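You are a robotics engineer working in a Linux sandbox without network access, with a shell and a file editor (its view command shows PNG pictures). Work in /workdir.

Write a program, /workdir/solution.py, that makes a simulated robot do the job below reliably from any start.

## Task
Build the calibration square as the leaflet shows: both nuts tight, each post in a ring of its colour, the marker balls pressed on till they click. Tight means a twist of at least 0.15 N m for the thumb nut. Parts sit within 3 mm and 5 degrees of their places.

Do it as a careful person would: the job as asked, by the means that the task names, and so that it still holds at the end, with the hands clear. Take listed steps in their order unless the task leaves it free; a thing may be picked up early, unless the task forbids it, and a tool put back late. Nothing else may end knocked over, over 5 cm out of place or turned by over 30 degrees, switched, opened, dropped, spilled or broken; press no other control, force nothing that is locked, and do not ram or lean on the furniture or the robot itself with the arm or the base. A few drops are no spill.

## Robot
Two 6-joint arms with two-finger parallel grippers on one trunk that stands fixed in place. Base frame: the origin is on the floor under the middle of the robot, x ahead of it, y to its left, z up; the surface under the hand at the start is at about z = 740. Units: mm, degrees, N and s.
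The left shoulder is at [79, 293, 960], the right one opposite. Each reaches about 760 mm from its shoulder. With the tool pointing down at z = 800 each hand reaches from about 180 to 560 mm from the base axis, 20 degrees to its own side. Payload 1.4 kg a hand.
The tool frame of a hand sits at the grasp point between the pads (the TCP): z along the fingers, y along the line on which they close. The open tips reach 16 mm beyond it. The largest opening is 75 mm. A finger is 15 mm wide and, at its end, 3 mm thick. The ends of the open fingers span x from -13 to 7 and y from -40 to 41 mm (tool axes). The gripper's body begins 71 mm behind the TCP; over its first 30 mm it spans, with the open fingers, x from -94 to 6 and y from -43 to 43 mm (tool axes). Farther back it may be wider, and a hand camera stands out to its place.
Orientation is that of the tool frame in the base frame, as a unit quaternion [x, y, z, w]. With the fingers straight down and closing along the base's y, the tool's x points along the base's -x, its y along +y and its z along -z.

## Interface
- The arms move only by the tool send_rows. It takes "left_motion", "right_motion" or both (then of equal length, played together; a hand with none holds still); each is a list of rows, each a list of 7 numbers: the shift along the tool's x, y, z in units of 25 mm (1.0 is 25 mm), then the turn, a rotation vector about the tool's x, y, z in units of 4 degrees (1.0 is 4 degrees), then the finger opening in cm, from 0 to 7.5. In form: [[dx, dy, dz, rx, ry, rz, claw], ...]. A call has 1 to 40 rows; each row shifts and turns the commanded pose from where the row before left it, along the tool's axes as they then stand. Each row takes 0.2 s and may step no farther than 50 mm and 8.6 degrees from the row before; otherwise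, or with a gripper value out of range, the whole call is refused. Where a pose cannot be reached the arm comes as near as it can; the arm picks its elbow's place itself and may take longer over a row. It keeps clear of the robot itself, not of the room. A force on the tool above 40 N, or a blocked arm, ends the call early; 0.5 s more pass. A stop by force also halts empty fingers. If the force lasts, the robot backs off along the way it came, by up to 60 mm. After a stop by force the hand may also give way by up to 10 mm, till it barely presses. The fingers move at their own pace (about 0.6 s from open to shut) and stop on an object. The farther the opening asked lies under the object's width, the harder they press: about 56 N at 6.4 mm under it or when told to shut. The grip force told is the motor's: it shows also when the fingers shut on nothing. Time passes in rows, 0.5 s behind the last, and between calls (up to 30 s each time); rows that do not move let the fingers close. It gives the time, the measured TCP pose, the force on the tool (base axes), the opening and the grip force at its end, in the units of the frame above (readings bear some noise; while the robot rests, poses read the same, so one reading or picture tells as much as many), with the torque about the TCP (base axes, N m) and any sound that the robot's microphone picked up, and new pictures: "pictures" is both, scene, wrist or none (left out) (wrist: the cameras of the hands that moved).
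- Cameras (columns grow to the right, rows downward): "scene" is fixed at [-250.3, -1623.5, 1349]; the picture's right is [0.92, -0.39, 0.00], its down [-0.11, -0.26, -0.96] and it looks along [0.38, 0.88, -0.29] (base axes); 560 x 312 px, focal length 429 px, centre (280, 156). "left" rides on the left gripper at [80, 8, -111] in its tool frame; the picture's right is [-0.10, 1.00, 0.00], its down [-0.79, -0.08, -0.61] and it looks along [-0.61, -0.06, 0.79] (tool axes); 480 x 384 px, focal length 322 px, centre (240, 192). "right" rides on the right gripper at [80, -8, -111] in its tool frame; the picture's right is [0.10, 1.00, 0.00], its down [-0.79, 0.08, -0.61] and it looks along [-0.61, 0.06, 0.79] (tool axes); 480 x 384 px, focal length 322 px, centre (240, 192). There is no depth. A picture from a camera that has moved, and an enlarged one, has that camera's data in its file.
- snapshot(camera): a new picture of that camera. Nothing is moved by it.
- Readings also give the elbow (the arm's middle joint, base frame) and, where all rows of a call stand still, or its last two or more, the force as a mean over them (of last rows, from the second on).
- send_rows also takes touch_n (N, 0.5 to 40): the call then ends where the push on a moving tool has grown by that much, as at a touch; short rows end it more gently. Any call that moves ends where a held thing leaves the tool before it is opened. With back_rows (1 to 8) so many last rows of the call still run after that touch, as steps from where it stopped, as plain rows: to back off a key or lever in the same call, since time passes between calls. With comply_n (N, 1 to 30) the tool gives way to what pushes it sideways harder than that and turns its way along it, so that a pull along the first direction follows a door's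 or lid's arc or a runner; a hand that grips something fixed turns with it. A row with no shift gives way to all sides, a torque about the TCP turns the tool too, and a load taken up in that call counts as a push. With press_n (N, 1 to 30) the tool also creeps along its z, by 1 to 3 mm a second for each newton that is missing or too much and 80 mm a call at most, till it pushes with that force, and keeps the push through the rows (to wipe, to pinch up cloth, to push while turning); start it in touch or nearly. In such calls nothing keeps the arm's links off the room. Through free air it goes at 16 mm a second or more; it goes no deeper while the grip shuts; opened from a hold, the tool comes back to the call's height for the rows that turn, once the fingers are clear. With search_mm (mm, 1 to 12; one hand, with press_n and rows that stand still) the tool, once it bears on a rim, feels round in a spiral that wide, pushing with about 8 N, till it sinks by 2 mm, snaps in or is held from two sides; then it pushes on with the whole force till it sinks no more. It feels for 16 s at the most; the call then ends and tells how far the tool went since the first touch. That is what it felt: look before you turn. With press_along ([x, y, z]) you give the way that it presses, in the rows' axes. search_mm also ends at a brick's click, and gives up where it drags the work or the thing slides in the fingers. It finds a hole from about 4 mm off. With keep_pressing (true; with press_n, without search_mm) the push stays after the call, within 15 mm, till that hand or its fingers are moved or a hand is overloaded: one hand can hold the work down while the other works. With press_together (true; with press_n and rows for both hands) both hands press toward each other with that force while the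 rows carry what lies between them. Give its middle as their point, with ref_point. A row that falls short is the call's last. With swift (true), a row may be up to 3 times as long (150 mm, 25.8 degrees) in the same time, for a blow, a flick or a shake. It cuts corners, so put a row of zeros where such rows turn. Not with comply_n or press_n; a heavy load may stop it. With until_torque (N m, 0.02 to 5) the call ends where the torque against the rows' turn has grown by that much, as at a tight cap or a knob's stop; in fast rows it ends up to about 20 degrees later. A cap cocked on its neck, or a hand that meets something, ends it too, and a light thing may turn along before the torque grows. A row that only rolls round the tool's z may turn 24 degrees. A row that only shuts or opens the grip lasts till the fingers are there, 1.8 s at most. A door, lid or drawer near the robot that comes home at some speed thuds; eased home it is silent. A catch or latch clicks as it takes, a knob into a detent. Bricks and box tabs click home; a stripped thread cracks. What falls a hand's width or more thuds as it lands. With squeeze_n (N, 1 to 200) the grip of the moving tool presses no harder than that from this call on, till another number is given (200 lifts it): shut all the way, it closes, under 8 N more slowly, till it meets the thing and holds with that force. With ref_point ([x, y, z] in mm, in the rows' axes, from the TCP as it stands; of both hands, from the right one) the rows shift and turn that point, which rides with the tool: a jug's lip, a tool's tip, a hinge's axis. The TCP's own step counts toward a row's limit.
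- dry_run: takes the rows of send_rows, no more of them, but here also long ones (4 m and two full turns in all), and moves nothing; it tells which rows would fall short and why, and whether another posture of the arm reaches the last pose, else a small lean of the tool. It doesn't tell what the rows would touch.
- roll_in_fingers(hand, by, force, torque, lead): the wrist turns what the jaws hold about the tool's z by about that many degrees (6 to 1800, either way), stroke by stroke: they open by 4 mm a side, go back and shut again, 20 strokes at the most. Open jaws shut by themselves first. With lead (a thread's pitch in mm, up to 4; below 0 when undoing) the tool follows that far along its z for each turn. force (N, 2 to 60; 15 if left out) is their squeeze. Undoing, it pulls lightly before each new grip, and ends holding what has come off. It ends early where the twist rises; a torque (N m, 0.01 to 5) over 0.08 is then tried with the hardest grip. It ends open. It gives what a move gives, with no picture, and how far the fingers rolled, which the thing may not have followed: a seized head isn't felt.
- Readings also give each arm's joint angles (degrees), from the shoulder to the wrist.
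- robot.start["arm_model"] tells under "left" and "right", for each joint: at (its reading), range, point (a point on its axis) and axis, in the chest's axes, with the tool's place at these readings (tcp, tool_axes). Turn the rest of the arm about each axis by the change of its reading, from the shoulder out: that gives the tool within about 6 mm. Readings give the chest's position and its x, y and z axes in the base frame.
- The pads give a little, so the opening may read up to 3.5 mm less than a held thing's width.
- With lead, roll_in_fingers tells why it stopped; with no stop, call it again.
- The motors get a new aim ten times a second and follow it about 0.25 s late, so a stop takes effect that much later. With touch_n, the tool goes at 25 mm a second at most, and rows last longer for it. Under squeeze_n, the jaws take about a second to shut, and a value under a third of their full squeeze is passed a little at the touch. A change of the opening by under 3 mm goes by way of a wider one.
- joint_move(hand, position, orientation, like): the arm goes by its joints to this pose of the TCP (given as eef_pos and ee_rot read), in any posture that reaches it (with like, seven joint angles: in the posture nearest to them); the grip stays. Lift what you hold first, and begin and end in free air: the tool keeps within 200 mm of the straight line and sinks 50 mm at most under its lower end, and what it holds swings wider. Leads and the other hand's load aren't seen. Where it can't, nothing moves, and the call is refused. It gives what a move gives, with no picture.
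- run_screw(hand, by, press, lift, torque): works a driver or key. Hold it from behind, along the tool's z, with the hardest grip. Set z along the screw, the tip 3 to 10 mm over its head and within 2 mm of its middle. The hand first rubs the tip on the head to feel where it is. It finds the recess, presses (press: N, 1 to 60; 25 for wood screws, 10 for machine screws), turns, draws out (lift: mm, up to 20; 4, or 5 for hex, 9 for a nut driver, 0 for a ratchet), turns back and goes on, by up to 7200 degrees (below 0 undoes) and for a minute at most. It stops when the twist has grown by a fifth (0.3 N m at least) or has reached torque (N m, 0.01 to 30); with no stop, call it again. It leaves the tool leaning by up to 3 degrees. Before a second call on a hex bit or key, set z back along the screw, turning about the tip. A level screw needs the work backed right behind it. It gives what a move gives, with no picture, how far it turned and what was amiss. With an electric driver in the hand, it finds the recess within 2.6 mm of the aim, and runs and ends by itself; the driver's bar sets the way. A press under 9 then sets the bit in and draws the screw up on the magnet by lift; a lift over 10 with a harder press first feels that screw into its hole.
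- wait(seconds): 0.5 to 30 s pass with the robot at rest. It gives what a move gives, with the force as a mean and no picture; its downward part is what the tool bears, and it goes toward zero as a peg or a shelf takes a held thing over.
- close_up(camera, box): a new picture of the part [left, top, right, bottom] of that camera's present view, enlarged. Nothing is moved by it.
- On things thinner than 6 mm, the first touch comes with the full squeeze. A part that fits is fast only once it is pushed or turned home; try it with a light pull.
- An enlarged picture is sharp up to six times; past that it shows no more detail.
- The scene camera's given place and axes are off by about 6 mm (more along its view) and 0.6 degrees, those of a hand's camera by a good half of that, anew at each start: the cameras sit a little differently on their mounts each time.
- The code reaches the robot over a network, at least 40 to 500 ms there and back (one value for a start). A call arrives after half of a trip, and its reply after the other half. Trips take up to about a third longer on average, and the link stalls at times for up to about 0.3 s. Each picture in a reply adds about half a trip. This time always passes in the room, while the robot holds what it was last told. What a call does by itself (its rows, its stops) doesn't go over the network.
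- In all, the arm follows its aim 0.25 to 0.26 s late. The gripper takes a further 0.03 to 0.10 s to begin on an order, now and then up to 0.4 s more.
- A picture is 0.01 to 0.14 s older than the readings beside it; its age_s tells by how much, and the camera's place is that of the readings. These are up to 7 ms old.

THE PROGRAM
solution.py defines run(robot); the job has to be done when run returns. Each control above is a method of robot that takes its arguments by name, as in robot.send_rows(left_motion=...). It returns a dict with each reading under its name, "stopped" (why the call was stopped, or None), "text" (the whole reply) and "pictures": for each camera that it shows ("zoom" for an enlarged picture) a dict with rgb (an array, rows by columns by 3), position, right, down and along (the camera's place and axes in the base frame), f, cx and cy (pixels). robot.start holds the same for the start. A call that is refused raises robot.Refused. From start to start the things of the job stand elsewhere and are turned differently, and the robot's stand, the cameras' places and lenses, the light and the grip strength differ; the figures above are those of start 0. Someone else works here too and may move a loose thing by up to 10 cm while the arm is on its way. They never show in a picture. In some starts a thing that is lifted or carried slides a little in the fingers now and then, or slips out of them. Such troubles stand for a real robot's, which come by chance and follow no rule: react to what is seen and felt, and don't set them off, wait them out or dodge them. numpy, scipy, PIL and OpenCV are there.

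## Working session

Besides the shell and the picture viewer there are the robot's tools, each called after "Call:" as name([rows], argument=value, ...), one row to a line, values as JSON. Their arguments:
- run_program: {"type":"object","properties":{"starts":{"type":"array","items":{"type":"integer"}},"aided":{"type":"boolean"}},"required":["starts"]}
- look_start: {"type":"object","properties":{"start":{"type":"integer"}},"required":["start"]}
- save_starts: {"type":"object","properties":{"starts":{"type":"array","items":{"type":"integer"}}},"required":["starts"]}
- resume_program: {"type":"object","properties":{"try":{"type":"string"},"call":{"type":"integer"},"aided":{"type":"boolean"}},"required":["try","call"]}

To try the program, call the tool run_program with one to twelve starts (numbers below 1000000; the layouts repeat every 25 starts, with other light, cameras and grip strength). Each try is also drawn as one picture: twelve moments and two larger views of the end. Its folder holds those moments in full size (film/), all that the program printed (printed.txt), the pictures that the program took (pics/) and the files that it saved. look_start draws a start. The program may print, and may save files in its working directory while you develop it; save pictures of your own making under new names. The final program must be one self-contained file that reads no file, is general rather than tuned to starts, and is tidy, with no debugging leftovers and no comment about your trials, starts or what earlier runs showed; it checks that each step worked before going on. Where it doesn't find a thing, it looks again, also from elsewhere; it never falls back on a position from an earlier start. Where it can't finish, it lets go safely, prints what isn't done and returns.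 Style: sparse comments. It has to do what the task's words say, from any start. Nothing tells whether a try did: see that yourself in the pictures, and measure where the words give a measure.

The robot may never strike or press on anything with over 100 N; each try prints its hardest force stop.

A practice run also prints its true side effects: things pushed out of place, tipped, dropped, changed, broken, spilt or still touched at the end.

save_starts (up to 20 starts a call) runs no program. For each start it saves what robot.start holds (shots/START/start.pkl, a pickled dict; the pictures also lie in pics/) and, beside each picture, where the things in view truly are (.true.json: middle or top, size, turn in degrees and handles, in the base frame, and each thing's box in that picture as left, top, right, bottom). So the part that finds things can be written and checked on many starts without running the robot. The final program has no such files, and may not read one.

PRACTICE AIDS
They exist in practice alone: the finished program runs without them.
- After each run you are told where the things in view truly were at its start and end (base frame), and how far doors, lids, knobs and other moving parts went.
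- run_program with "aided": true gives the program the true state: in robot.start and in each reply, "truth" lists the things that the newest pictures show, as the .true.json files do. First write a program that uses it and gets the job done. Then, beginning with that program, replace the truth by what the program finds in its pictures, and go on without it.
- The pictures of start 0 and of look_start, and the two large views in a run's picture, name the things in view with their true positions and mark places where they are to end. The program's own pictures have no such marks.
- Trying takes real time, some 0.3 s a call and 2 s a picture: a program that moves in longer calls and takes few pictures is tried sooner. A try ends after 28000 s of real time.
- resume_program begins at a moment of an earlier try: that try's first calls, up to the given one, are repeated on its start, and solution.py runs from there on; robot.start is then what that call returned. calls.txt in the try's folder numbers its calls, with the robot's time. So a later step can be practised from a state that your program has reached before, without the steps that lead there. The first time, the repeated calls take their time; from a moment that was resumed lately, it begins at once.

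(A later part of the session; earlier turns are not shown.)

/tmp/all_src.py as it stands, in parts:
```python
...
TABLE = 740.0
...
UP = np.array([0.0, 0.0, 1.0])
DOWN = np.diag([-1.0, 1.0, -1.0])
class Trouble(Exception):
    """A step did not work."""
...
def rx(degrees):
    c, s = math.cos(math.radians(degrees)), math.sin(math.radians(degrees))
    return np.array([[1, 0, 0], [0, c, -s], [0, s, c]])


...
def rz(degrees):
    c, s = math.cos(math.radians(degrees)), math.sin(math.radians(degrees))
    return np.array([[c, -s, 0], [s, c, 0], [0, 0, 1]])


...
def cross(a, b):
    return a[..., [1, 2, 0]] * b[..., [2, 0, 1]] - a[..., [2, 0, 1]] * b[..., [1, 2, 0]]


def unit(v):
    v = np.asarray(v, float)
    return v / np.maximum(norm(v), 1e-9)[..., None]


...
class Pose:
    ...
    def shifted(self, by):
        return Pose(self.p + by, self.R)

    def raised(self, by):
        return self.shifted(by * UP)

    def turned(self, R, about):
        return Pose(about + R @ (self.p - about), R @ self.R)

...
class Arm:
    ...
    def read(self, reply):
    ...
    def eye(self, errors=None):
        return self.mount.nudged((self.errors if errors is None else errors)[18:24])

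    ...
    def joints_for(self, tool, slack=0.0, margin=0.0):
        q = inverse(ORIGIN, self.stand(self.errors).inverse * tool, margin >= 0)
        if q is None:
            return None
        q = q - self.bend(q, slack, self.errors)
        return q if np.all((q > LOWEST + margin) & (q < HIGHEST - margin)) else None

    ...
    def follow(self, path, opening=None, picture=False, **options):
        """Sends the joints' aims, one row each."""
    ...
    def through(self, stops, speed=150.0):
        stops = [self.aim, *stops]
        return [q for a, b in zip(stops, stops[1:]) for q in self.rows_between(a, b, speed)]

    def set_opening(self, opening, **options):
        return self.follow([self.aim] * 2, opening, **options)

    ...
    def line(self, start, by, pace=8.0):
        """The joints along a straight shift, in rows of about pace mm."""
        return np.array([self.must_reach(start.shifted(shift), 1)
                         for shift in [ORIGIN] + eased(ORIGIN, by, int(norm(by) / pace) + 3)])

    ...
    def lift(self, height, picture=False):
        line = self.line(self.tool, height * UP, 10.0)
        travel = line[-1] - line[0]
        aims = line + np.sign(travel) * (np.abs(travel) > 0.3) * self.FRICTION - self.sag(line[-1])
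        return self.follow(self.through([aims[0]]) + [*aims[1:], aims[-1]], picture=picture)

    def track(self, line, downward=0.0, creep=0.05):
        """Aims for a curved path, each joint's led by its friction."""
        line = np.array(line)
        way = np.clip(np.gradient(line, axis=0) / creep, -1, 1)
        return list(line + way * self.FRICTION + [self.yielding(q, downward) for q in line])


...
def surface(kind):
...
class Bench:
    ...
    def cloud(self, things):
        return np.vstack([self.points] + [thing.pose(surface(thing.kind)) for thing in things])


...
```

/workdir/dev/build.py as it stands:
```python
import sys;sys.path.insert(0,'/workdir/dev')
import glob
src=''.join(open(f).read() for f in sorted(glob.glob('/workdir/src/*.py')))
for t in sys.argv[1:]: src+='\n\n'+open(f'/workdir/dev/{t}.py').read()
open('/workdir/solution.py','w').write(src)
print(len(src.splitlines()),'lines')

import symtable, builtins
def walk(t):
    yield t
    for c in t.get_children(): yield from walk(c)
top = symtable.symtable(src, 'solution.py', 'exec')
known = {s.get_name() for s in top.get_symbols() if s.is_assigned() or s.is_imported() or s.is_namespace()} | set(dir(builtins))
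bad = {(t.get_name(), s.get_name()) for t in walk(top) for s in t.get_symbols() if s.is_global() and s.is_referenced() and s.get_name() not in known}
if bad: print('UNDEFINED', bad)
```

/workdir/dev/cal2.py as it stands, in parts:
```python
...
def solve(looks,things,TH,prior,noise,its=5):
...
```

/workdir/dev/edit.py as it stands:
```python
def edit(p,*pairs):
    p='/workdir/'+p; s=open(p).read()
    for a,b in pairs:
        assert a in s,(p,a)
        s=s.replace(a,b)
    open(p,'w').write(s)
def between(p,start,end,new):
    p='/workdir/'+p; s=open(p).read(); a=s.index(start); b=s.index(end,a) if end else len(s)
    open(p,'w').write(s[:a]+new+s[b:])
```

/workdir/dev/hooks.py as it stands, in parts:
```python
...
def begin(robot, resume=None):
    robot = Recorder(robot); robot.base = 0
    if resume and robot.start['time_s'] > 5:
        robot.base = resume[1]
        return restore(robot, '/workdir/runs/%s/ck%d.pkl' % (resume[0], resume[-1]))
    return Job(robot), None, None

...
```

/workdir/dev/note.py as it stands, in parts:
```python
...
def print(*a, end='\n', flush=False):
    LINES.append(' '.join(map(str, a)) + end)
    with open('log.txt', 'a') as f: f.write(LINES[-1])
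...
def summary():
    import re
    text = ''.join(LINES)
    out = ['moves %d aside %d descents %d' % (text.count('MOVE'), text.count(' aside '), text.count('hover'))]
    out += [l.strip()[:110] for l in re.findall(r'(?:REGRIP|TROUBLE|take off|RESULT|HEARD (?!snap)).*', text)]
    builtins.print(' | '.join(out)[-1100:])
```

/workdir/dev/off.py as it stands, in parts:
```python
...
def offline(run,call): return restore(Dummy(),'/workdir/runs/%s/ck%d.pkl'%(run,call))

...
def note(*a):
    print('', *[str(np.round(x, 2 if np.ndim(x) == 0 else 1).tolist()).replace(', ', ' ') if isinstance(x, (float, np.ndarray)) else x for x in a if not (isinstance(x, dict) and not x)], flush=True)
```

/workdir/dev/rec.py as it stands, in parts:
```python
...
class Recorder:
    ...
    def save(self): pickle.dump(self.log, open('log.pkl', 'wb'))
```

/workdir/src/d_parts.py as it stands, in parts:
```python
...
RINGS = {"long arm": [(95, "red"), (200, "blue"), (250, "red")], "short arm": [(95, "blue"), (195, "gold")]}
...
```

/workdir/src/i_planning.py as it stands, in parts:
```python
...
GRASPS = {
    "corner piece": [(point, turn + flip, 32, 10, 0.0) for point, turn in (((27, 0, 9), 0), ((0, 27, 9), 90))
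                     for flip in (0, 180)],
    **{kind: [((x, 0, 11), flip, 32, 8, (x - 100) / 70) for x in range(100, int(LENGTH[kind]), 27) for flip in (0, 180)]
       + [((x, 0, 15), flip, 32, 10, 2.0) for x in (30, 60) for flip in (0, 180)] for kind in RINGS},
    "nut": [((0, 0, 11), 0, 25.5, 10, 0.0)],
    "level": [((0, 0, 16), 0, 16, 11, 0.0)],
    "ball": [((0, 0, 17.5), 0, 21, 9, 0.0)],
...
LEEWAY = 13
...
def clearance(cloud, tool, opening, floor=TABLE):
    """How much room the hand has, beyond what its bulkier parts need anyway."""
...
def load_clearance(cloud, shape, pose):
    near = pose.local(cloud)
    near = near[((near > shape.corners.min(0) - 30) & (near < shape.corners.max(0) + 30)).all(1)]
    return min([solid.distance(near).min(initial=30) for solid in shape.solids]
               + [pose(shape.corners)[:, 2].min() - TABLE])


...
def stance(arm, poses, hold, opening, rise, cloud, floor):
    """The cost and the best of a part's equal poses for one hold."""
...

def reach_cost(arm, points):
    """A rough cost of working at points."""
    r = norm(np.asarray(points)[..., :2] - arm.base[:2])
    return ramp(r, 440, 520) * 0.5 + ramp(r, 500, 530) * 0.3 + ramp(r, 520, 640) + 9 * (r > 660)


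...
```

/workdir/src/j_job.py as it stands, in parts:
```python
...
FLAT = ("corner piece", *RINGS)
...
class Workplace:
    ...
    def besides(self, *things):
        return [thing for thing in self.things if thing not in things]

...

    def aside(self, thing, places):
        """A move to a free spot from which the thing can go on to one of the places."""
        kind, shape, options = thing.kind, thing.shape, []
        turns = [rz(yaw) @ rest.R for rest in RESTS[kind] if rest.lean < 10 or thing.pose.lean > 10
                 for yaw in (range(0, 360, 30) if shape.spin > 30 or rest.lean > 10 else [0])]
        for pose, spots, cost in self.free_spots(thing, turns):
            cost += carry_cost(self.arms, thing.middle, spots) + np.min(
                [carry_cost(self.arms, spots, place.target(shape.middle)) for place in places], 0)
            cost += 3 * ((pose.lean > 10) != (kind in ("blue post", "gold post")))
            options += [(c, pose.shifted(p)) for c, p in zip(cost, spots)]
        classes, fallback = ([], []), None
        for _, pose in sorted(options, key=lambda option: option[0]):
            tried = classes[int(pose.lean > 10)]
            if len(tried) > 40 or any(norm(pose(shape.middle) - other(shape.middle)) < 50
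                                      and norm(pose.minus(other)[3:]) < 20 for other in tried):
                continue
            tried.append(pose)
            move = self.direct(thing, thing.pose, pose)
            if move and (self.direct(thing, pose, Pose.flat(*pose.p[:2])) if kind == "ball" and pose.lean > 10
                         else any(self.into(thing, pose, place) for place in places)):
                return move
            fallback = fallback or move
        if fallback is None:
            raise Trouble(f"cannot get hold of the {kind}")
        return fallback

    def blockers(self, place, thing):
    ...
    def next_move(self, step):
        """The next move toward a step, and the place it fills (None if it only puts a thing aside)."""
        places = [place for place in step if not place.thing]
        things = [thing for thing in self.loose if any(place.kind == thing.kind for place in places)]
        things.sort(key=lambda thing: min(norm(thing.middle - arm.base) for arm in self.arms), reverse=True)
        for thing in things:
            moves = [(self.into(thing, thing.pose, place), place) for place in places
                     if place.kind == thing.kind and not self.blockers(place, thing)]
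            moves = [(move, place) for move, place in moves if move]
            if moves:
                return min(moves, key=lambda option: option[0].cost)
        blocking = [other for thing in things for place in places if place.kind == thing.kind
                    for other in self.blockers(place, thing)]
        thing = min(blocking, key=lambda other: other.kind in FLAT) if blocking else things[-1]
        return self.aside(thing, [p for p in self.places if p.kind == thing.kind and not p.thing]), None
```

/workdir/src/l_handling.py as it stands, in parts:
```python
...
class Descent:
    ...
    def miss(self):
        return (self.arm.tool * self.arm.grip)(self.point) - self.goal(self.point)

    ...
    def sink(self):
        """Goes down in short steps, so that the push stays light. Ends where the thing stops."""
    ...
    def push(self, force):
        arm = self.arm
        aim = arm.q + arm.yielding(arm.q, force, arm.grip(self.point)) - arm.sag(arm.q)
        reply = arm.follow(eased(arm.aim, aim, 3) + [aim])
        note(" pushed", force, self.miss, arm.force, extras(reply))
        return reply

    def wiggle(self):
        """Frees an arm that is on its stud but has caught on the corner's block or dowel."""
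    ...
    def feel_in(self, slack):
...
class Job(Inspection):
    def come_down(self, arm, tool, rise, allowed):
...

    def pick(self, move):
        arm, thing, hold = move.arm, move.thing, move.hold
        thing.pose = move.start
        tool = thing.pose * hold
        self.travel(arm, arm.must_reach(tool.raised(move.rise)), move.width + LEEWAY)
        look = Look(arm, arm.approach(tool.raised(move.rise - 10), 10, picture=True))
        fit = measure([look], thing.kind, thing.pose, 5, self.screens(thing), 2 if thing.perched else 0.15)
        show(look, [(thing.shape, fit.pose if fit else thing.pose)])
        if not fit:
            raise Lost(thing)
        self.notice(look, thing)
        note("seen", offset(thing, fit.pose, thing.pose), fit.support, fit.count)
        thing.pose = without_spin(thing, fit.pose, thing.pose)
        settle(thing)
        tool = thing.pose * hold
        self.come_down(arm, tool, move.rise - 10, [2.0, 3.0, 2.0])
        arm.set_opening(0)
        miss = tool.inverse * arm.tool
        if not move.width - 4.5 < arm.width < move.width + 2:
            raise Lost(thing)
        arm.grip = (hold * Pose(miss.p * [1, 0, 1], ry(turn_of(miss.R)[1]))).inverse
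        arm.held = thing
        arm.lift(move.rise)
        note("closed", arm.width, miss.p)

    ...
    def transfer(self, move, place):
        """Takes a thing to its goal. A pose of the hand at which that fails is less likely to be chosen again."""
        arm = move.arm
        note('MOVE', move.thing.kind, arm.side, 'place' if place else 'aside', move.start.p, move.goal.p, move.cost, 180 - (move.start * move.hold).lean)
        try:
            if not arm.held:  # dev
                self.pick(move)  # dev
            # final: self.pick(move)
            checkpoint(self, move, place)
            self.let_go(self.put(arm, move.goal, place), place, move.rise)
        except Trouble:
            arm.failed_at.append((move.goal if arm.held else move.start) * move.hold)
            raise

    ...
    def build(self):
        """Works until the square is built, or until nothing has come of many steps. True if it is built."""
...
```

```bash
cd /workdir/dev; python - <<'E'
from edit import *
between('src/l_handling.py','    def feel_in(','        note("  sunk"','''    def feel_in(self, slack):
        self.sink()
        for _ in range(2):
            height = self.miss[2]
            if self.arm.held.kind in RINGS and 7 < height < 14:
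                self.wiggle()
            elif height > slack:
                self.push(5 if self.arm.held.kind in RINGS else 8)
                if self.miss[2] < height - 1.5:
                    self.sink()
''')
E
cd ..; cut -c1-200 runs/036_start17/log.txt | head -40; cat dev/off.py dev/plan1.py; ls shots; cat src/h_bench.py src/e_kinematics.py
```

```text
 found 19
 site [370.0 160.0 740.0] -90.0 (np.float64(38.99815180368776), np.int64(5779))
[ck28 92s] MOVE level left aside [422.8 206.1 740.0] [420.0 240.0 740.0] 0.05 0.0
[v1] seen [0.3 -0.4 -0.0 -0.0 -0.0 -0.3] 0.97 97
 closed 15.0 [1.1 0.4 0.3]
[ck33 136s] grip [0.4 -0.6 0.4 0.1 -0.2 -0.3] 1.0 67
[v2]   hover 0 [-0.1 -0.2 -1.4]
 -0.1,0.2,-0.5   sunk [0.3 0.5 -0.1] [-0.4 -0.7 3.7]
 left at [-0.2 0.1 0.1 -0.2 -0.1 0.2] 1.0 100
[v3][ck40 151s] MOVE corner piece left place [571.7 195.9 740.0] [370.0 160.0 740.0] 0.15 0.0
[v4] seen [0.0 0.5 -0.0 -0.0 -0.0 -0.1] 0.86 276
 closed 31.9 [0.7 1.0 -0.6]
[ck45 166s] grip [-0.7 -0.5 1.1 -0.3 0.2 -0.3] 0.95 270
[v5]   hover 0 [0.1 -0.2 -0.1]
 0.5,-0.4,-0.4 0.8,-0.3,-0.5   sunk [-0.1 0.0 -0.2] [0.0 -0.9 1.8]
 left at [-0.1 -0.3 -0.0 0.3 0.2 -0.3] 0.96 311
[v6][ck53 185s] MOVE ball right aside [394.1 -56.4 740.0] [480.0 -360.0 740.0] 0.01 0.0
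[v7] seen [0.3 0.4 -0.1 0.0 -0.0 0.0] 0.91 77
 closed 18.5 [-0.4 -0.2 0.8]
[ck59 203s] grip [0.0 -0.1 0.1 0.0 -0.6 0.0] 0.9 55
[v8]   hover 0 [-0.4 -0.1 0.3]
 left at [-0.1 -0.2 -0.1 0.0 -0.3 0.0] 0.95 79
[v9][ck66 220s] TROUBLE: cannot get hold of the short arm 
[ck69 229s] TROUBLE: cannot get hold of the short arm 
[ck72 237s] TROUBLE: cannot get hold of the short arm 
[ck75 245s] TROUBLE: cannot get hold of the short arm 
[ck77 251s] TROUBLE: cannot get hold of the short arm 
[ck79 258s] TROUBLE: cannot get hold of the short arm 
[ck81 264s] TROUBLE: cannot get hold of the short arm 
[ck83 270s] TROUBLE: cannot get hold of the short arm 
[ck83 270s] RESULT False ['long arm not in place', 'short arm not in place', 'nut not in place', 'nut not in place', 'level not in place', 'level not in place', 'red post not in place', 'blue post not
exec(open('/workdir/dev/load.py').read())
exec(open('/workdir/dev/rec.py').read()); exec(open('/workdir/dev/hooks.py').read())
class Dummy: start={}
def offline(run,call): return restore(Dummy(),'/workdir/runs/%s/ck%d.pkl'%(run,call))

from mont import mont
def vload(run,n):
    side,rgb,white,f,c,cam,tool,width,items=pickle.load(open('/workdir/runs/%s/v%03d.pkl'%(run,n),'rb'))
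    v=View({'rgb':rgb,'f':f,'cx':c[0]+.5,'cy':c[1]+.5},zp(cam),white,[(hand_shape(round(width)),zp(tool))]);v.tool=zp(tool);v.width=width
    return v,[(k[0],zp(p)) for k,p in items]
def crop(v,items,point,half=48,scale=5,reach=1.0):
    im=draw(v,items,reach,scale);x,y=np.round(v.project(point)*scale).astype(int);h=half*scale;w=h*5//4
    return cv2.rotate(np.pad(im,((h,h),(w,w),(0,0)))[y:y+2*h,x:x+2*w],cv2.ROTATE_180)

def note(*a):
    print('', *[str(np.round(x, 2 if np.ndim(x) == 0 else 1).tolist()).replace(', ', ' ') if isinstance(x, (float, np.ndarray)) else x for x in a if not (isinstance(x, dict) and not x)], flush=True)
from replay import *
def job_for(st):
    class R: start=pickle.load(open(f'/workdir/shots/{st}/start.pkl','rb'))
    job=Job(R);E,T,B=pickle.load(open(f'/workdir/dev/cache_{st}.pkl','rb'))
    for a,e in zip(job.arms,E): a.errors=e;a.aim=job.parking(a)
    job.things=[Thing(k,Pose(p,r)) for k,p,r in T]
    for t in job.things: settle(t)
    job.bench=Bench.__new__(Bench);job.bench.__dict__=B
    return job
def lift_of(arm,stops): return round(max(arm.tool_at(q).p[2] for q in stops))
if __name__=='__main__':
  for st in map(int,sys.argv[1:]):
    job=job_for(st);t0=time.time();job.choose_site();print(st,'site %.1fs'%(time.time()-t0));n=0;out=[]
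    try:
      for step in job.steps:
        while any(not p.thing for p in step):
            n+=1
            if n>32: raise Trouble('loop')
            m,place=job.next_move(step);arm=m.arm;a=m.start*m.hold;b=m.goal*m.hold
            q=arm.must_reach(a.raised(m.rise));s1=route(arm,q,job.bench.cloud(job.things),m.width+12);arm.aim=q;arm.held,arm.grip=m.thing,m.hold.inverse
            q=arm.must_reach(b.raised(m.rise));s2=route(arm,q,job.bench.cloud(job.besides(m.thing)),m.width);arm.aim=q;arm.held=None
            m.thing.pose=m.goal
            if place: place.thing=m.thing
            out.append('%s%s:%s t%d c%.1f'%('' if place else '*',m.thing.kind.replace(' ','')[:5],arm.side[0],180-a.lean+.5,m.cost))
    except Trouble as e: out.append(repr(e))
    print(' | '.join(out),'%.0fs'%(time.time()-t0))
0
1
10
11
12
13
14
15
16
17
18
19
2
3
4
5
6
7
8
9


# ---------------------------------------------------------------- the bench

CELL = 5.0
GROUND = np.stack(np.meshgrid(np.arange(140, 900, CELL), np.arange(-780, 640, CELL), [TABLE], indexing="ij"), -1)[:, :, 0]
ROBOT_BODY = np.array([(155, y, z) for y in range(-420, 421, 12) for z in range(755, 876, 20)] + [
    (60 + 60 * x, y0 + 60 * y, z) for x, y, _ in ring_points(24) for y0 in (-300, 300) for z in range(880, 1021, 20)])


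@functools.lru_cache(maxsize=None)
def surface(kind):
    points = []
    for solid in SHAPES[kind].solids:
        low, high = solid.corners.min(0), solid.corners.max(0)
        grid = np.array(list(itertools.product(*[np.linspace(a, b, int((b - a) / 7) + 2) for a, b in zip(low, high)])))
        points += [solid.corners, grid[np.abs(solid.distance(grid) + 1.5) < 1.6]]
    return np.vstack(points)


def disc(radius):
    return cv2.getStructuringElement(cv2.MORPH_ELLIPSE, (2 * round(radius / CELL) + 1,) * 2).astype(bool)


def hull_of_largest(mask):
    labels, count = ndimage.label(mask)
    if not count:
        return mask
    cells = np.argwhere(labels == 1 + np.argmax(np.bincount(labels.ravel())[1:]))[:, ::-1].astype(np.int32)
    return cv2.fillConvexPoly(np.zeros(mask.shape, np.uint8), cv2.convexHull(cells), 1) > 0


def ground_picture(looks):
    """The bench from above: the middle colour of all views."""
    layers = []
    for look in looks:
        look.refresh()
        points = GROUND.reshape(-1, 3)
        seen = (unit(look.camera.p - points)[:, 2] > 0.42) & look.inside(look.project(points))
        seen[seen] = look.sees(points[seen], grow=4)
        rgb = cv2.blur(look.sample(look.project(GROUND)), (2, 2))
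        layers.append(np.where(seen.reshape(GROUND.shape[:2])[..., None], np.dstack([tint(rgb), rgb[..., 1]]), np.inf))
    layers = np.sort(layers, 0)
    count = np.isfinite(layers).sum(0, keepdims=True)
    return np.take_along_axis(layers, np.maximum(count - 1, 0) // 2, 0)[0].transpose(2, 0, 1)


def board_points(blob):
    """A sign that leans back from the blob's near edge."""
    columns = np.flatnonzero(blob.any(0))
    x, y = GROUND[blob.argmax(0)[columns], columns, :2].T
    half = len(y) // 2
    slope = np.clip(np.median((x[-half:] - x[:half]) / (y[-half:] - y[:half])), -0.5, 0.5)
    start = np.median(x - slope * y)
    foot = y[np.abs(x - start - slope * y) < 20]
    lean = rz(-np.degrees(np.arctan(slope))) @ ry(29) @ UP
    return [np.array([start + slope * y - 4, y, TABLE]) + t * lean
            for y in np.arange(foot.min() - 10, foot.max() + 16, 10) for t in range(0, 400, 10)]


class Bench:
    """Where the bench is bare, and what stands on it besides the parts."""

    def __init__(self, looks, things):
        shade, light = ground_picture(looks)
        bare = (np.abs(shade) < 0.06) & (light > 0.5)
        self.top = hull_of_largest(ndimage.binary_opening(bare, disc(10)))
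        parts = self.covered(things, 22)
        wood = hull_of_largest(ndimage.binary_opening(self.top & (shade < WOOD), disc(15)))
        other = self.top & ~bare & ~parts & ~wood & np.isfinite(shade)
        pale = other & (shade > 0.06) & (shade < 0.25) & (light > 0.8)
        pale = ndimage.binary_opening(ndimage.binary_closing(pale, disc(10)), disc(10))
        bulky = ndimage.binary_opening(other & (light < 0.65) & ~ndimage.binary_dilation(pale, disc(15)), disc(20))
        points = [ROBOT_BODY, GROUND[wood] + 18 * UP] + [GROUND[bulky][::3] + z * UP for z in (25, 50, 75)]
        labels, count = ndimage.label(pale)
        points += [board_points(labels == i) for i in range(1, count + 1)
                   if (labels == i).any(0).sum() * CELL > 60 and (labels == i).sum() > 100]
        self.points = np.vstack(points)
        free = self.top & np.isfinite(shade) & ~wood & ~bulky & ~ndimage.binary_opening(other, np.ones((2, 2)))
        self.room = ndimage.distance_transform_edt(np.pad(free, 1))[1:-1, 1:-1] * CELL

    @staticmethod
    def cells(points):
        index = np.round((np.asarray(points)[..., :2] - GROUND[0, 0, :2]) / CELL).astype(int)
        return tuple(np.moveaxis(np.clip(index, 0, np.array(GROUND.shape[:2]) - 1), -1, 0))

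    def covered(self, things, margin):
        mask = np.zeros(GROUND.shape[:2], bool)
        for thing in things:
            mask[self.cells(thing.pose(surface(thing.kind)))] = True
        return ndimage.binary_dilation(mask, disc(margin))

    def room_among(self, things):
        """For each cell, how far the nearest thing or edge is."""
        return np.minimum(self.room, ndimage.distance_transform_edt(~self.covered(things, 5)) * CELL + 2)

    def cloud(self, things):
        return np.vstack([self.points] + [thing.pose(surface(thing.kind)) for thing in things])


# ---------------------------------------------------------------- kinematics

UPPER_ARM, FOREARM, WRIST, TOOL = 264.0, np.array([-60.0, 0, 245]), 74.0, np.array([44.0, 0, 166.3])
LOWEST = np.array([-140.0, -85, 5, -85, -85, -115])
HIGHEST = np.array([140.0, 115, 172, 85, 85, 115])
TURNS = np.array([[1, 0, 0], [0, 1, 0], [0, 1, 0], [0, 1, 0], [0, 0, 1], [-1, 0, 0]])


def forward(base, q):
    """The tool's pose, and a direction and a point of each joint's axis."""
    turret = rz(q[0])
    shoulder = base + 20 * turret[:, 0]
    elbow = shoulder + UPPER_ARM * (turret @ ry(q[1]))[:, 2]
    knuckle = elbow + turret @ ry(q[1] + q[2]) @ FOREARM
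    link = turret @ ry(q[1] + q[2] + q[3])
    wrist = knuckle + WRIST * link[:, 2]
    R = link @ rx(q[4]) @ rz(q[5])
    axes = np.array([UP, turret[:, 1], turret[:, 1], turret[:, 1], link[:, 0], R[:, 2]])
    return Pose(wrist + R @ TOOL, R), axes, np.array([base, shoulder, elbow, knuckle, wrist, wrist])


def jacobian(base, q, point=None):
    """Shift of a point that rides with the tool (mm) and turn of the tool, per degree of each joint."""
    tool, axes, origins = forward(base, q)
    return np.vstack([np.radians(cross(axes, (tool.p if point is None else point) - origins)).T, axes.T])


def inverse(base, tool, strict=True):
    wrist = tool.p - tool.R @ TOOL - base
    yaw = heading(wrist)
    M = rz(-yaw) @ tool.R
    pitch = np.arctan2(M[0, 2], M[2, 2]) % (2 * np.pi)
    x, z = np.hypot(*wrist[:2]) - 20 - WRIST * np.sin(pitch), wrist[2] - WRIST * np.cos(pitch)
    length = np.hypot(FOREARM[0], FOREARM[2])
    cosine = (x * x + z * z - UPPER_ARM ** 2 - length ** 2) / (2 * UPPER_ARM * length)
    if abs(cosine) > (0.98 if strict else 1.1):
        return None
    bend = np.arccos(np.clip(cosine, -0.995, 0.995))
    lift = np.arctan2(x, z) - np.arctan2(length * np.sin(bend), UPPER_ARM + length * np.cos(bend))
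    bend += np.arctan2(-FOREARM[0], FOREARM[2])
    return np.r_[yaw, np.degrees([lift, bend, pitch - lift - bend, -np.arcsin(M[1, 2]), np.arctan2(M[1, 0], M[1, 1])])]


def gravity_levers(q):
    """Rough torques of the arm's own weight at its joints, each about 1 at its largest."""
    lift, bend, pitch, lean, roll = np.radians([q[1], q[1] + q[2], q[1] + q[2] + q[3], q[4], q[5]])
    upper, fore = UPPER_ARM * np.sin(lift), FOREARM[0] * np.cos(bend) + FOREARM[2] * np.sin(bend)
    x, y, z = 19 * np.cos(roll), 19 * np.sin(roll), 71.3
    hand = x * np.cos(pitch) + (WRIST + y * np.sin(lean) + z * np.cos(lean)) * np.sin(pitch)
    sideways = (z * np.sin(lean) - y * np.cos(lean)) * np.cos(pitch)
    spin = -y * np.sin(pitch) - x * np.sin(lean) * np.cos(pitch)
    return np.array([0, (2 * upper + fore + hand) / 700, (fore + hand) / 350, hand / 150, sideways / 75, spin / 20])
```

View /workdir/runs/036_start17/film.png

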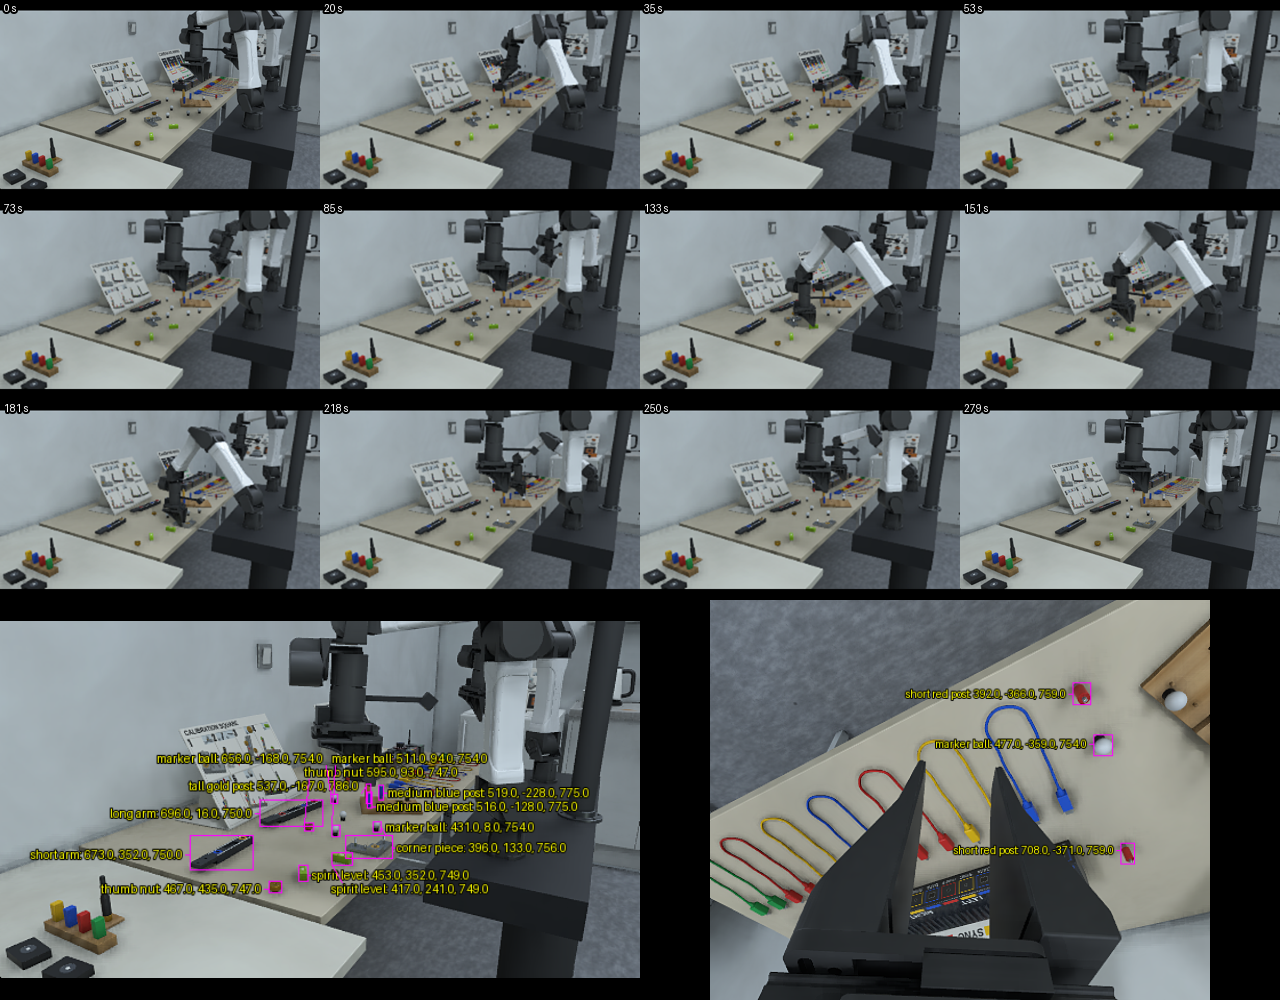

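```bash
cd /workdir; cat src/a_geometry.py | sed -n 1,139p; grep -n "class Thing" -A42 src/g_finding.py; grep -n "^def measure" -A22 src/g_finding.py
```

```text
"""Builds the calibration square: corner piece, arms, thumb nuts, levels, posts and marker balls."""
import contextlib
import copy
import functools
import itertools
import math

import cv2
import numpy as np
from scipy import ndimage
from scipy.spatial import ConvexHull
from scipy.spatial.transform import Rotation

TABLE = 740.0
ORIGIN = np.zeros(3)
UP = np.array([0.0, 0.0, 1.0])
DOWN = np.diag([-1.0, 1.0, -1.0])


class Trouble(Exception):
    """A step did not work."""


class Lost(Trouble):
    """A thing is not where it was."""

    def __init__(self, thing):
        super().__init__(f"the {thing.kind} is not where it should be")
        self.thing = thing


class Stopped(Trouble):
    """The robot ended a move early."""


# ---------------------------------------------------------------- geometry

def rx(degrees):
    c, s = math.cos(math.radians(degrees)), math.sin(math.radians(degrees))
    return np.array([[1, 0, 0], [0, c, -s], [0, s, c]])


def ry(degrees):
    c, s = math.cos(math.radians(degrees)), math.sin(math.radians(degrees))
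    return np.array([[c, 0, s], [0, 1, 0], [-s, 0, c]])


def rz(degrees):
    c, s = math.cos(math.radians(degrees)), math.sin(math.radians(degrees))
    return np.array([[c, -s, 0], [s, c, 0], [0, 0, 1]])


def rotation(vector):
    return cv2.Rodrigues(np.radians(np.asarray(vector, float)))[0]


def turn_of(R):
    return np.degrees(cv2.Rodrigues(np.ascontiguousarray(R))[0].ravel())


def norm(v):
    v = np.asarray(v, float)
    return np.sqrt(np.einsum("...i,...i", v, v))


def cross(a, b):
    return a[..., [1, 2, 0]] * b[..., [2, 0, 1]] - a[..., [2, 0, 1]] * b[..., [1, 2, 0]]


def unit(v):
    v = np.asarray(v, float)
    return v / np.maximum(norm(v), 1e-9)[..., None]


def wrap(angle, period=360):
    return (angle + period / 2) % period - period / 2


def angle_between(a, b):
    return np.degrees(np.arccos(np.clip(unit(a) @ unit(b), -1, 1)))


def heading(v):
    return np.degrees(np.arctan2(v[1], v[0]))


def swing(a, b):
    """The smallest rotation that takes direction a to direction b."""
    return rotation(unit(cross(a, b) + 1e-12) * angle_between(a, b))


class Pose:
    def __init__(self, p=(0, 0, 0), R=None):
        self.p = np.array(p, float)
        self.R = np.eye(3) if R is None else R

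    @staticmethod
    def flat(x, y, yaw=0.0, z=TABLE):
        return Pose((x, y, z), rz(yaw))

    def __mul__(self, other):
        return Pose(self.p + self.R @ other.p, self.R @ other.R)

    def __call__(self, points):
        return np.asarray(points, float) @ self.R.T + self.p

    def local(self, points):
        return (np.asarray(points, float) - self.p) @ self.R

    @property
    def inverse(self):
        return Pose(-self.p @ self.R, self.R.T)

    @property
    def yaw(self):
        return heading(self.R[:, 0])

    @property
    def lean(self):
        return angle_between(self.R[:, 2], UP)

    @property
    def trued(self):
        return Pose(self.p, Rotation.from_matrix(self.R).as_matrix())

    def shifted(self, by):
        return Pose(self.p + by, self.R)

    def raised(self, by):
        return self.shifted(by * UP)

    def turned(self, R, about):
        return Pose(about + R @ (self.p - about), R @ self.R)

    def nudged(self, step):
        return Pose(self.p + step[:3], rotation(step[3:]) @ self.R)

    def minus(self, other):
        return np.r_[self.p - other.p, turn_of(self.R @ other.R.T)]
28:class Thing:
29-    def __init__(self, kind, pose):
30-        self.kind, self.shape, self.pose = kind, SHAPES[kind], pose
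31-        self.sightings, self.doubtful = [], False
32-
33-    @property
34-    def rest(self):
35-        return max(RESTS[self.kind], key=lambda rest: rest.R[2, 2] * self.pose.R[2, 2] + norm(rest.R[2, :2])
36-                   * norm(self.pose.R[2, :2]) if self.shape.spin <= 30 else rest.R[2] @ self.pose.R[2])
37-
38-    @property
39-    def evidence(self):
40-        return sum(support - 0.5 for *_, support in self.sightings)
41-
42-    @property
43-    def floor(self):
44-        """The height of what it rests on."""
45-        return self.middle[2] - self.rest(self.shape.middle)[2]
46-
47-    @property
48-    def perched(self):
49-        return self.floor > TABLE + 12
50-
51-    @property
52-    def middle(self):
53-        return self.pose(self.shape.middle)
54-
55-
56-class Look(View):
57-    """A hand camera's picture with the arm's readings."""
58-
59-    def __init__(self, arm, reply):
60-        super().__init__(reply["pictures"][arm.side], None, arm.white)
61-        self.arm, self.q, self.slack, self.width = arm, arm.q, arm.slack, arm.width
62-        self.error, self.decks = np.zeros(6), []
63-        self.refresh()
64-
65-    def camera_for(self, errors):
66-        return self.arm.tool_at(self.q, self.slack, errors) * self.arm.eye(errors)
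67-
68-    def refresh(self):
69-        self.camera = self.camera_for(self.arm.errors).nudged(self.error)
70-        self.tool = self.camera * self.arm.eye().inverse
118:def measure(looks, kind, pose, reach, others=(), loose=1.0):
119-    """The fit of a resting thing near a pose, or None if it isn't there."""
120-    shape = SHAPES[kind]
121-    spread = [2 * reach, 2 * reach, loose * (4 if shape.spin == 0 else 1.5), 0.7 * loose, 0.7 * loose,
122-              15 if shape.spin <= 30 else 1.5 * reach]
123-    fit = Fit(looks, shape, pose, spread, reach, others)
124-    needed = 0.74 if kind == "corner piece" else 0.6  # one of its plates alone also fits when it is turned
125-    return fit if fit.support > needed and fit.count >= 30 and fit.shown > 0.4 else None
126-
127-
128-def calibrate(arms, things, rounds=3):
129-    """Fits the arms' errors and the things' poses to all sightings."""
130-    count = len(Arm.USUAL)
131-    size = count * len(arms) + 6 * len(things)
132-    looks = {}
133-    for i, thing in enumerate(things):
134-        for look, relative, information, _ in thing.sightings:
135-            looks.setdefault(look, []).append((i, relative, information))
136-    for _ in range(rounds):
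137-        H, g, solved = np.zeros((size, size)), np.zeros(size), []
138-        for k, arm in enumerate(arms):
139-            own = k * count + np.arange(count)
140-            H[own, own], g[own] = Arm.SPREAD ** -2, (Arm.USUAL - arm.errors) / Arm.SPREAD ** 2
```

```bash
cd /workdir/dev; python - <<'E'
from edit import *
edit('src/i_planning.py',
('''    "level": [((0, 0, 16), 0, 16, 11, 0.0)],''','''    "level": [((0, 0, 16), 0, 16, 11, 0.0), ((0, 0, 16), 90, 44, 11, 1.5)],'''),
('''def reach_cost(arm, points):''','''class Drag(Move):
    """Draws a flat thing over the bench with the shut fingers behind its far edge."""

    LENGTH = 80

    def __init__(self, arm, thing, hold, way):
        super().__init__(0, arm, thing, thing.pose, None, hold, -LEEWAY, 42)
        self.shift = self.LENGTH * way

    def swept(self):
        """The poses that the thing slides through."""
        thing, pose = self.thing, self.start
        spread = surface(thing.kind)[:, :2].var(0).sum()
        for _ in range(8):
            middle = pose(thing.shape.middle)
            lever = cross(UP, (pose * self.hold)(16 * UP) - middle)
            step = np.linalg.solve(np.eye(3) + np.outer(lever, lever) / spread, self.shift / 8)
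            pose = pose.turned(rz(np.degrees(lever @ step / spread)), middle).shifted(step)
            yield pose

    def room(self, cloud):
        """How near the hand or the thing comes to some points."""
        tool = (self.start * self.hold).raised(5)
        return min([clearance(cloud, tool.shifted(part * self.shift), 0) for part in np.linspace(0, 1, 5)]
                   + [load_clearance(cloud - 20 * UP * (cloud[:, 2:] < TABLE + 20) + 20 * UP, self.thing.shape, pose.raised(20))
                      for pose in self.swept()])


def drags(arm, thing):
    """The ways in which an arm can hook a flat thing."""
    own = thing.pose(surface(thing.kind))
    for point, turn, width, _, _ in GRASPS[thing.kind]:
        edge = Pose(point, rz(turn)) * Pose((0, width / 2, -4))
        way = -(thing.pose * edge).R[:, 1]
        if way @ unit(arm.base - thing.pose(point)) < 0.5:
            continue
        for lean, roll in itertools.product((20, 30, 38, 44, 50, 55), (-100, -70, 70, 100)):
            for beyond in range(8, 29, 4):
                hold = edge * Pose((0, beyond, 0), rx(lean) @ DOWN @ rz(roll - 90)) * Pose(-16 * UP)
                drag = Drag(arm, thing, hold, way)
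                cost, _ = stance(arm, [thing.pose], hold, 0, drag.rise, own, TABLE)
                if cost < np.inf and arm.joints_for((thing.pose * hold).shifted(drag.shift), margin=2) is not None:
                    drag.cost = cost + lean / 50
                    yield drag
                    break


def reach_cost(arm, points):'''))
edit('src/j_job.py',
('''        if fallback is None:
            raise Trouble(f"cannot get hold of the {kind}")
        return fallback
''','''        return fallback or self.draw_near(thing)

    def draw_near(self, thing):
        """A drag that brings a flat thing within reach, or a move that clears the way for it."""
        loose = [other for other in self.loose if other is not thing]
        fixed, options = self.bench.cloud(self.besides(thing, *loose)), []
        for drag in (drag for arm in self.arms * (thing.kind in FLAT) for drag in drags(arm, thing)):
            if drag.room(fixed) > 2:
                blocking = [other for other in loose if drag.room(other.pose(surface(other.kind))) < 5]
                options.append((drag.cost + sum(1 + 9 * (other.kind in FLAT) for other in blocking), drag, blocking))
        if not options:
            raise Trouble(f"cannot get hold of the {thing.kind}")
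        _, drag, blocking = min(options, key=lambda option: option[0])
        small = [other for other in blocking if other.kind not in FLAT]
        return self.aside(small[0]) if small else drag
'''),
('''    def aside(self, thing, places):
        """A move to a free spot from which the thing can go on to one of the places."""
        kind, shape, options = thing.kind, thing.shape, []
''','''    def aside(self, thing):
        """A move to a free spot from which the thing can go on to one of its places."""
        kind, shape, options = thing.kind, thing.shape, []
        places = [place for place in self.places if place.kind == kind and not place.thing]
'''),
('''        thing = min(blocking, key=lambda other: other.kind in FLAT) if blocking else things[-1]
        return self.aside(thing, [p for p in self.places if p.kind == thing.kind and not p.thing]), None
''','''        return self.aside(min(blocking, key=lambda other: other.kind in FLAT) if blocking else things[-1]), None
'''))
edit('src/i_planning.py',('''load_clearance(cloud - 20 * UP * (cloud[:, 2:] < TABLE + 20) + 20 * UP, self.thing.shape, pose.raised(20))
                      for pose in self.swept()])''','''load_clearance(cloud + 30 * UP, self.thing.shape, pose.raised(30)) for pose in self.swept()])'''),
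('rz(roll - 90))','rz(roll + 90))'))
edit('src/l_handling.py',
('''    def pick(self, move):
        arm, thing, hold = move.arm, move.thing, move.hold
''','''    def reach_for(self, move):
        """Looks at a thing from close by and brings the fingers to it."""
        arm, thing, hold = move.arm, move.thing, move.hold
'''),
('''        tool = thing.pose * hold
        self.come_down(arm, tool, move.rise - 10, [2.0, 3.0, 2.0])
        arm.set_opening(0)
        miss = tool.inverse * arm.tool
''','''        self.come_down(arm, thing.pose * hold, move.rise - 10, [2.0, 3.0, 2.0])

    def drag(self, move):
        arm, thing = move.arm, move.thing
        self.reach_for(move)
        thing.doubtful, thing.pose = True, [*move.swept()][-1]
        arm.follow(arm.track(arm.line(arm.tool, move.shift, 4.0), 1.5))
        note("dragged", arm.tool.p, arm.force)
        arm.lift(move.rise)

    def pick(self, move):
        arm, thing, hold = move.arm, move.thing, move.hold
        self.reach_for(move)
        arm.set_opening(0)
        miss = (thing.pose * hold).inverse * arm.tool
'''),
('''move.start.p, move.goal.p, move.cost,''','''move.start.p, move.goal and move.goal.p, move.cost,'''),
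('''        try:
            if not arm.held:  # dev''','''        try:
            if isinstance(move, Drag):
                return self.drag(move)
            if not arm.held:  # dev'''))
E
cat > tdrag.py <<'E'
exec(open('off.py').read())
import time
job,_,_=offline('036_start17',66)
for t in job.things:
    if t.kind in RINGS: print(t.kind,t.pose.p.round(),t.pose.yaw)
for n in range(14):
    step=job.steps[1]
    if all(p.thing for p in step): break
    t0=time.time();m,place=job.next_move(step)
    a=m.start*m.hold
    if isinstance(m,Drag): m.goal=[*m.swept()][-1]
    print(type(m).__name__,m.thing.kind,m.arm.side,bool(place),a.p.round(),'lean',round(180-a.lean),'q',m.arm.joints_for(a).round(),'->',m.goal(m.thing.shape.middle).round(),round(m.goal.yaw),round(m.cost,2),'%.0fs'%(time.time()-t0))
    m.thing.pose=m.goal
    if place: place.thing=m.thing
E
python tdrag.py
```

```text
long arm [715. 158. 740.] -96.48440470633294
short arm [669. 468. 740.] -86.80322497396646
Drag short arm left False [704. 410. 765.] lean 30 q [ 15.  77.  38.  34.   6. -97.] -> [634. 335. 750.] -53 1.23 13s
Move short arm left True [623. 351. 758.] lean 30 q [ 9. 72. 42. 50. 26. 60.] -> [487. 159. 750.] 0 1.22 0s
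Move nut left False [595.  94. 760.] lean 24 q [-22.  69.  47.  39.  -3.  -6.] -> [500. 280. 748.] 0 0.6 9s
Drag long arm left False [733.  95. 763.] lean 44 q [-15.  86.  26.  23.  -6. -84.] -> [662.  11. 750.] -68 2.56 10s
Move long arm left False [618. 121. 764.] lean 33 q [-14.  74.  38.  47.  26.  52.] -> [560. 300. 750.] -60 3.71 2s
Move long arm left True [539. 337. 759.] lean 0 q [-0. 64. 58. 58. -0. 62.] -> [370.  16. 750.] -90 0.11 0s
```

```bash
cd /workdir; cat > dev/t_b.py <<'E'
def run(robot):
    job, move, place = begin(robot, RESUME)
    try:
        advance = job.advance
        job.advance = lambda: not all(p.thing for p in job.steps[1]) and advance()
        job.build()
    except Exception: builtins.print(traceback.format_exc()[-700:])
    finally: job.robot.save(); summary()
RESUME = ('036_start17', 66)
E
python dev/build.py rec note hooks t_b
```

```text
2405 lines
```

Call:
resume_program(try="036_start17", call=66)

```text
start 17: the program ran to its end; ended at 1575 s after 334 calls; force stops 0; side effects: none; picture: runs/041_start17/film.png
truly, at the start (base frame, mm): corner piece middle [531.0, 185.0, 756.0], turned 152.0 degrees; long arm middle [696.0, 16.0, 750.0], turned -96.0 degrees; short arm middle [673.0, 352.0, 750.0], turned -87.0 degrees; spirit level middle [453.0, 352.0, 749.0], turned -53.0 degrees; spirit level middle [420.0, 206.0, 749.0], turned 36.0 degrees; tall gold post middle [537.0, -167.0, 786.0], turned -62.0 degrees; short red post middle [392.0, -366.0, 759.0], turned 136.0 degrees; medium blue post middle [519.0, -228.0, 775.0], turned -62.0 degrees; short red post middle [708.0, -371.0, 759.0], turned 39.0 degrees; medium blue post middle [516.0, -128.0, 775.0], turned -62.0 degrees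; tall gold post middle [559.0, -207.0, 786.0], turned -62.0 degrees; thumb nut middle [467.0, 435.0, 747.0], turned -118.0 degrees; thumb nut middle [595.0, 93.0, 747.0], turned -98.0 degrees; marker ball middle [511.0, 94.0, 754.0], turned 83.0 degrees; marker ball middle [656.0, -168.0, 754.0], turned 126.0 degrees; marker ball middle [431.0, 8.0, 754.0], turned -38.0 degrees
truly, at the end (base frame, mm): corner piece middle [396.0, 133.0, 756.0], turned -90.0 degrees; long arm middle [696.0, 16.0, 750.0], turned -96.0 degrees; short arm middle [485.0, 160.0, 750.0], turned 0.0 degrees; spirit level middle [453.0, 352.0, 749.0], turned -53.0 degrees; spirit level middle [417.0, 241.0, 749.0], turned 0.0 degrees; tall gold post middle [537.0, -167.0, 786.0], turned -62.0 degrees; short red post middle [392.0, -366.0, 759.0], turned 136.0 degrees; medium blue post middle [519.0, -228.0, 775.0], turned -62.0 degrees; short red post middle [708.0, -371.0, 759.0], turned 39.0 degrees; medium blue post middle [516.0, -128.0, 775.0], turned -62.0 degrees; thumb nut middle [467.0, 435.0, 747.0], turned -118.0 degrees; thumb nut middle [499.0, 280.0, 747.0], turned -84.0 degrees; marker ball middle [511.0, 94.0, 754.0], turned 83.0 degrees; marker ball middle [656.0, -168.0, 754.0], turned 126.0 degrees; marker ball middle [431.0, 8.0, 754.0], turned -38.0 degrees; marker ball middle [477.0, -359.0, 754.0], turned -78.0 degrees
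moves 6 aside 5 descents 2 | TROUBLE: the short arm is not where it should be | TROUBLE: the long arm is not where it should be | TROUBLE: cannot find a long arm | TROUBLE: cannot find a long arm | TROUBLE: cannot find a long arm | TROUBLE: cannot find a long arm | TROUBLE: cannot find a long arm | TROUBLE: cannot find a long arm | TROUBLE: cannot find a long arm
```

```bash
cd /workdir; cut -c1-200 runs/041_start17/log.txt | head -70
```

```text
[ck66 220s] MOVE short arm left aside [669.2 467.7 740.0] None 1.23 30.0
[v1] seen [-1.4 -0.6 -0.3 -0.1 -0.0 -0.0] 0.83 234
 dragged [632.0 404.3 771.9] [5.3 0.1 -0.3]
 found short arm [597.2 454.3 740.0] -64.99 0.0 3
[ck75 266s] MOVE short arm left aside [597.2 454.3 740.0] None 0.98 30.0
[v2] TROUBLE: the short arm is not where it should be 
 found short arm [597.4 453.5 740.0] -65.1 0.0 2
[ck82 294s] MOVE short arm left aside [597.4 453.5 740.0] None 1.16 20.0
[v3] seen [-0.6 0.2 -0.1 -0.0 0.0 -0.0] 0.91 333
   again [-0.5 -2.8 -3.7]
 dragged [594.8 347.3 762.2] [6.9 1.7 -0.2]
 found short arm [504.0 388.6 740.0] -36.97 0.0 2
[ck91 340s] MOVE short arm left place [504.0 388.6 740.0] [370.8 159.4 740.0] 0.36 12.0
[v4] seen [-0.4 0.2 0.2 -0.0 -0.1 0.0] 0.91 469
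 closed 31.9 [-0.9 0.6 -0.3]
[ck96 356s] grip [-0.4 -0.5 -0.0 -0.0 -0.1 -0.1] 0.88 453
 flat corner piece [0.1 0.9 -0.2 -0.0 0.0 0.1] 0.92 256
[v5]   hover 3 [0.4 -0.5 0.6]
 -0.5,-0.2,19.2 -0.4,0.1,12.9 -0.5,0.2,6.7 0.4,0.0,0.5 0.5,0.0,0.2   sunk [-0.1 -0.0 0.0] [-1.4 0.6 2.8]
 left at [0.5 -0.0 1.1 0.1 -0.1 0.1] 0.92 455
[v6][ck111 389s] MOVE nut left aside [598.7 92.9 740.0] [500.0 280.0 740.0] 0.6 24.0
[v7] seen [-1.4 0.8 -0.0 0.0 0.0 0.0] 0.86 50
 closed 24.6 [-0.9 -0.2 0.8]
[ck116 409s] grip [0.1 -0.3 0.1 0.0 0.1 -0.0] 0.68 21
[v8]   hover 0 [-0.0 -0.5 -0.3]
 0.1,-0.0,-0.4 0.2,0.0,-0.5   sunk [-0.1 -0.0 0.4] [-1.4 -0.7 5.1]
 left at [1.7 -0.7 0.2 0.2 0.3 0.0] 0.97 56
[v9][ck124 427s] MOVE long arm left aside [714.8 157.9 740.0] None 2.56 44.0
[v10] TROUBLE: the long arm is not where it should be 
 TROUBLE: cannot find a long arm 
 TROUBLE: cannot find a long arm 
 TROUBLE: cannot find a long arm 
 TROUBLE: cannot find a long arm 
 TROUBLE: cannot find a long arm 
 TROUBLE: cannot find a long arm 
 TROUBLE: cannot find a long arm 
```

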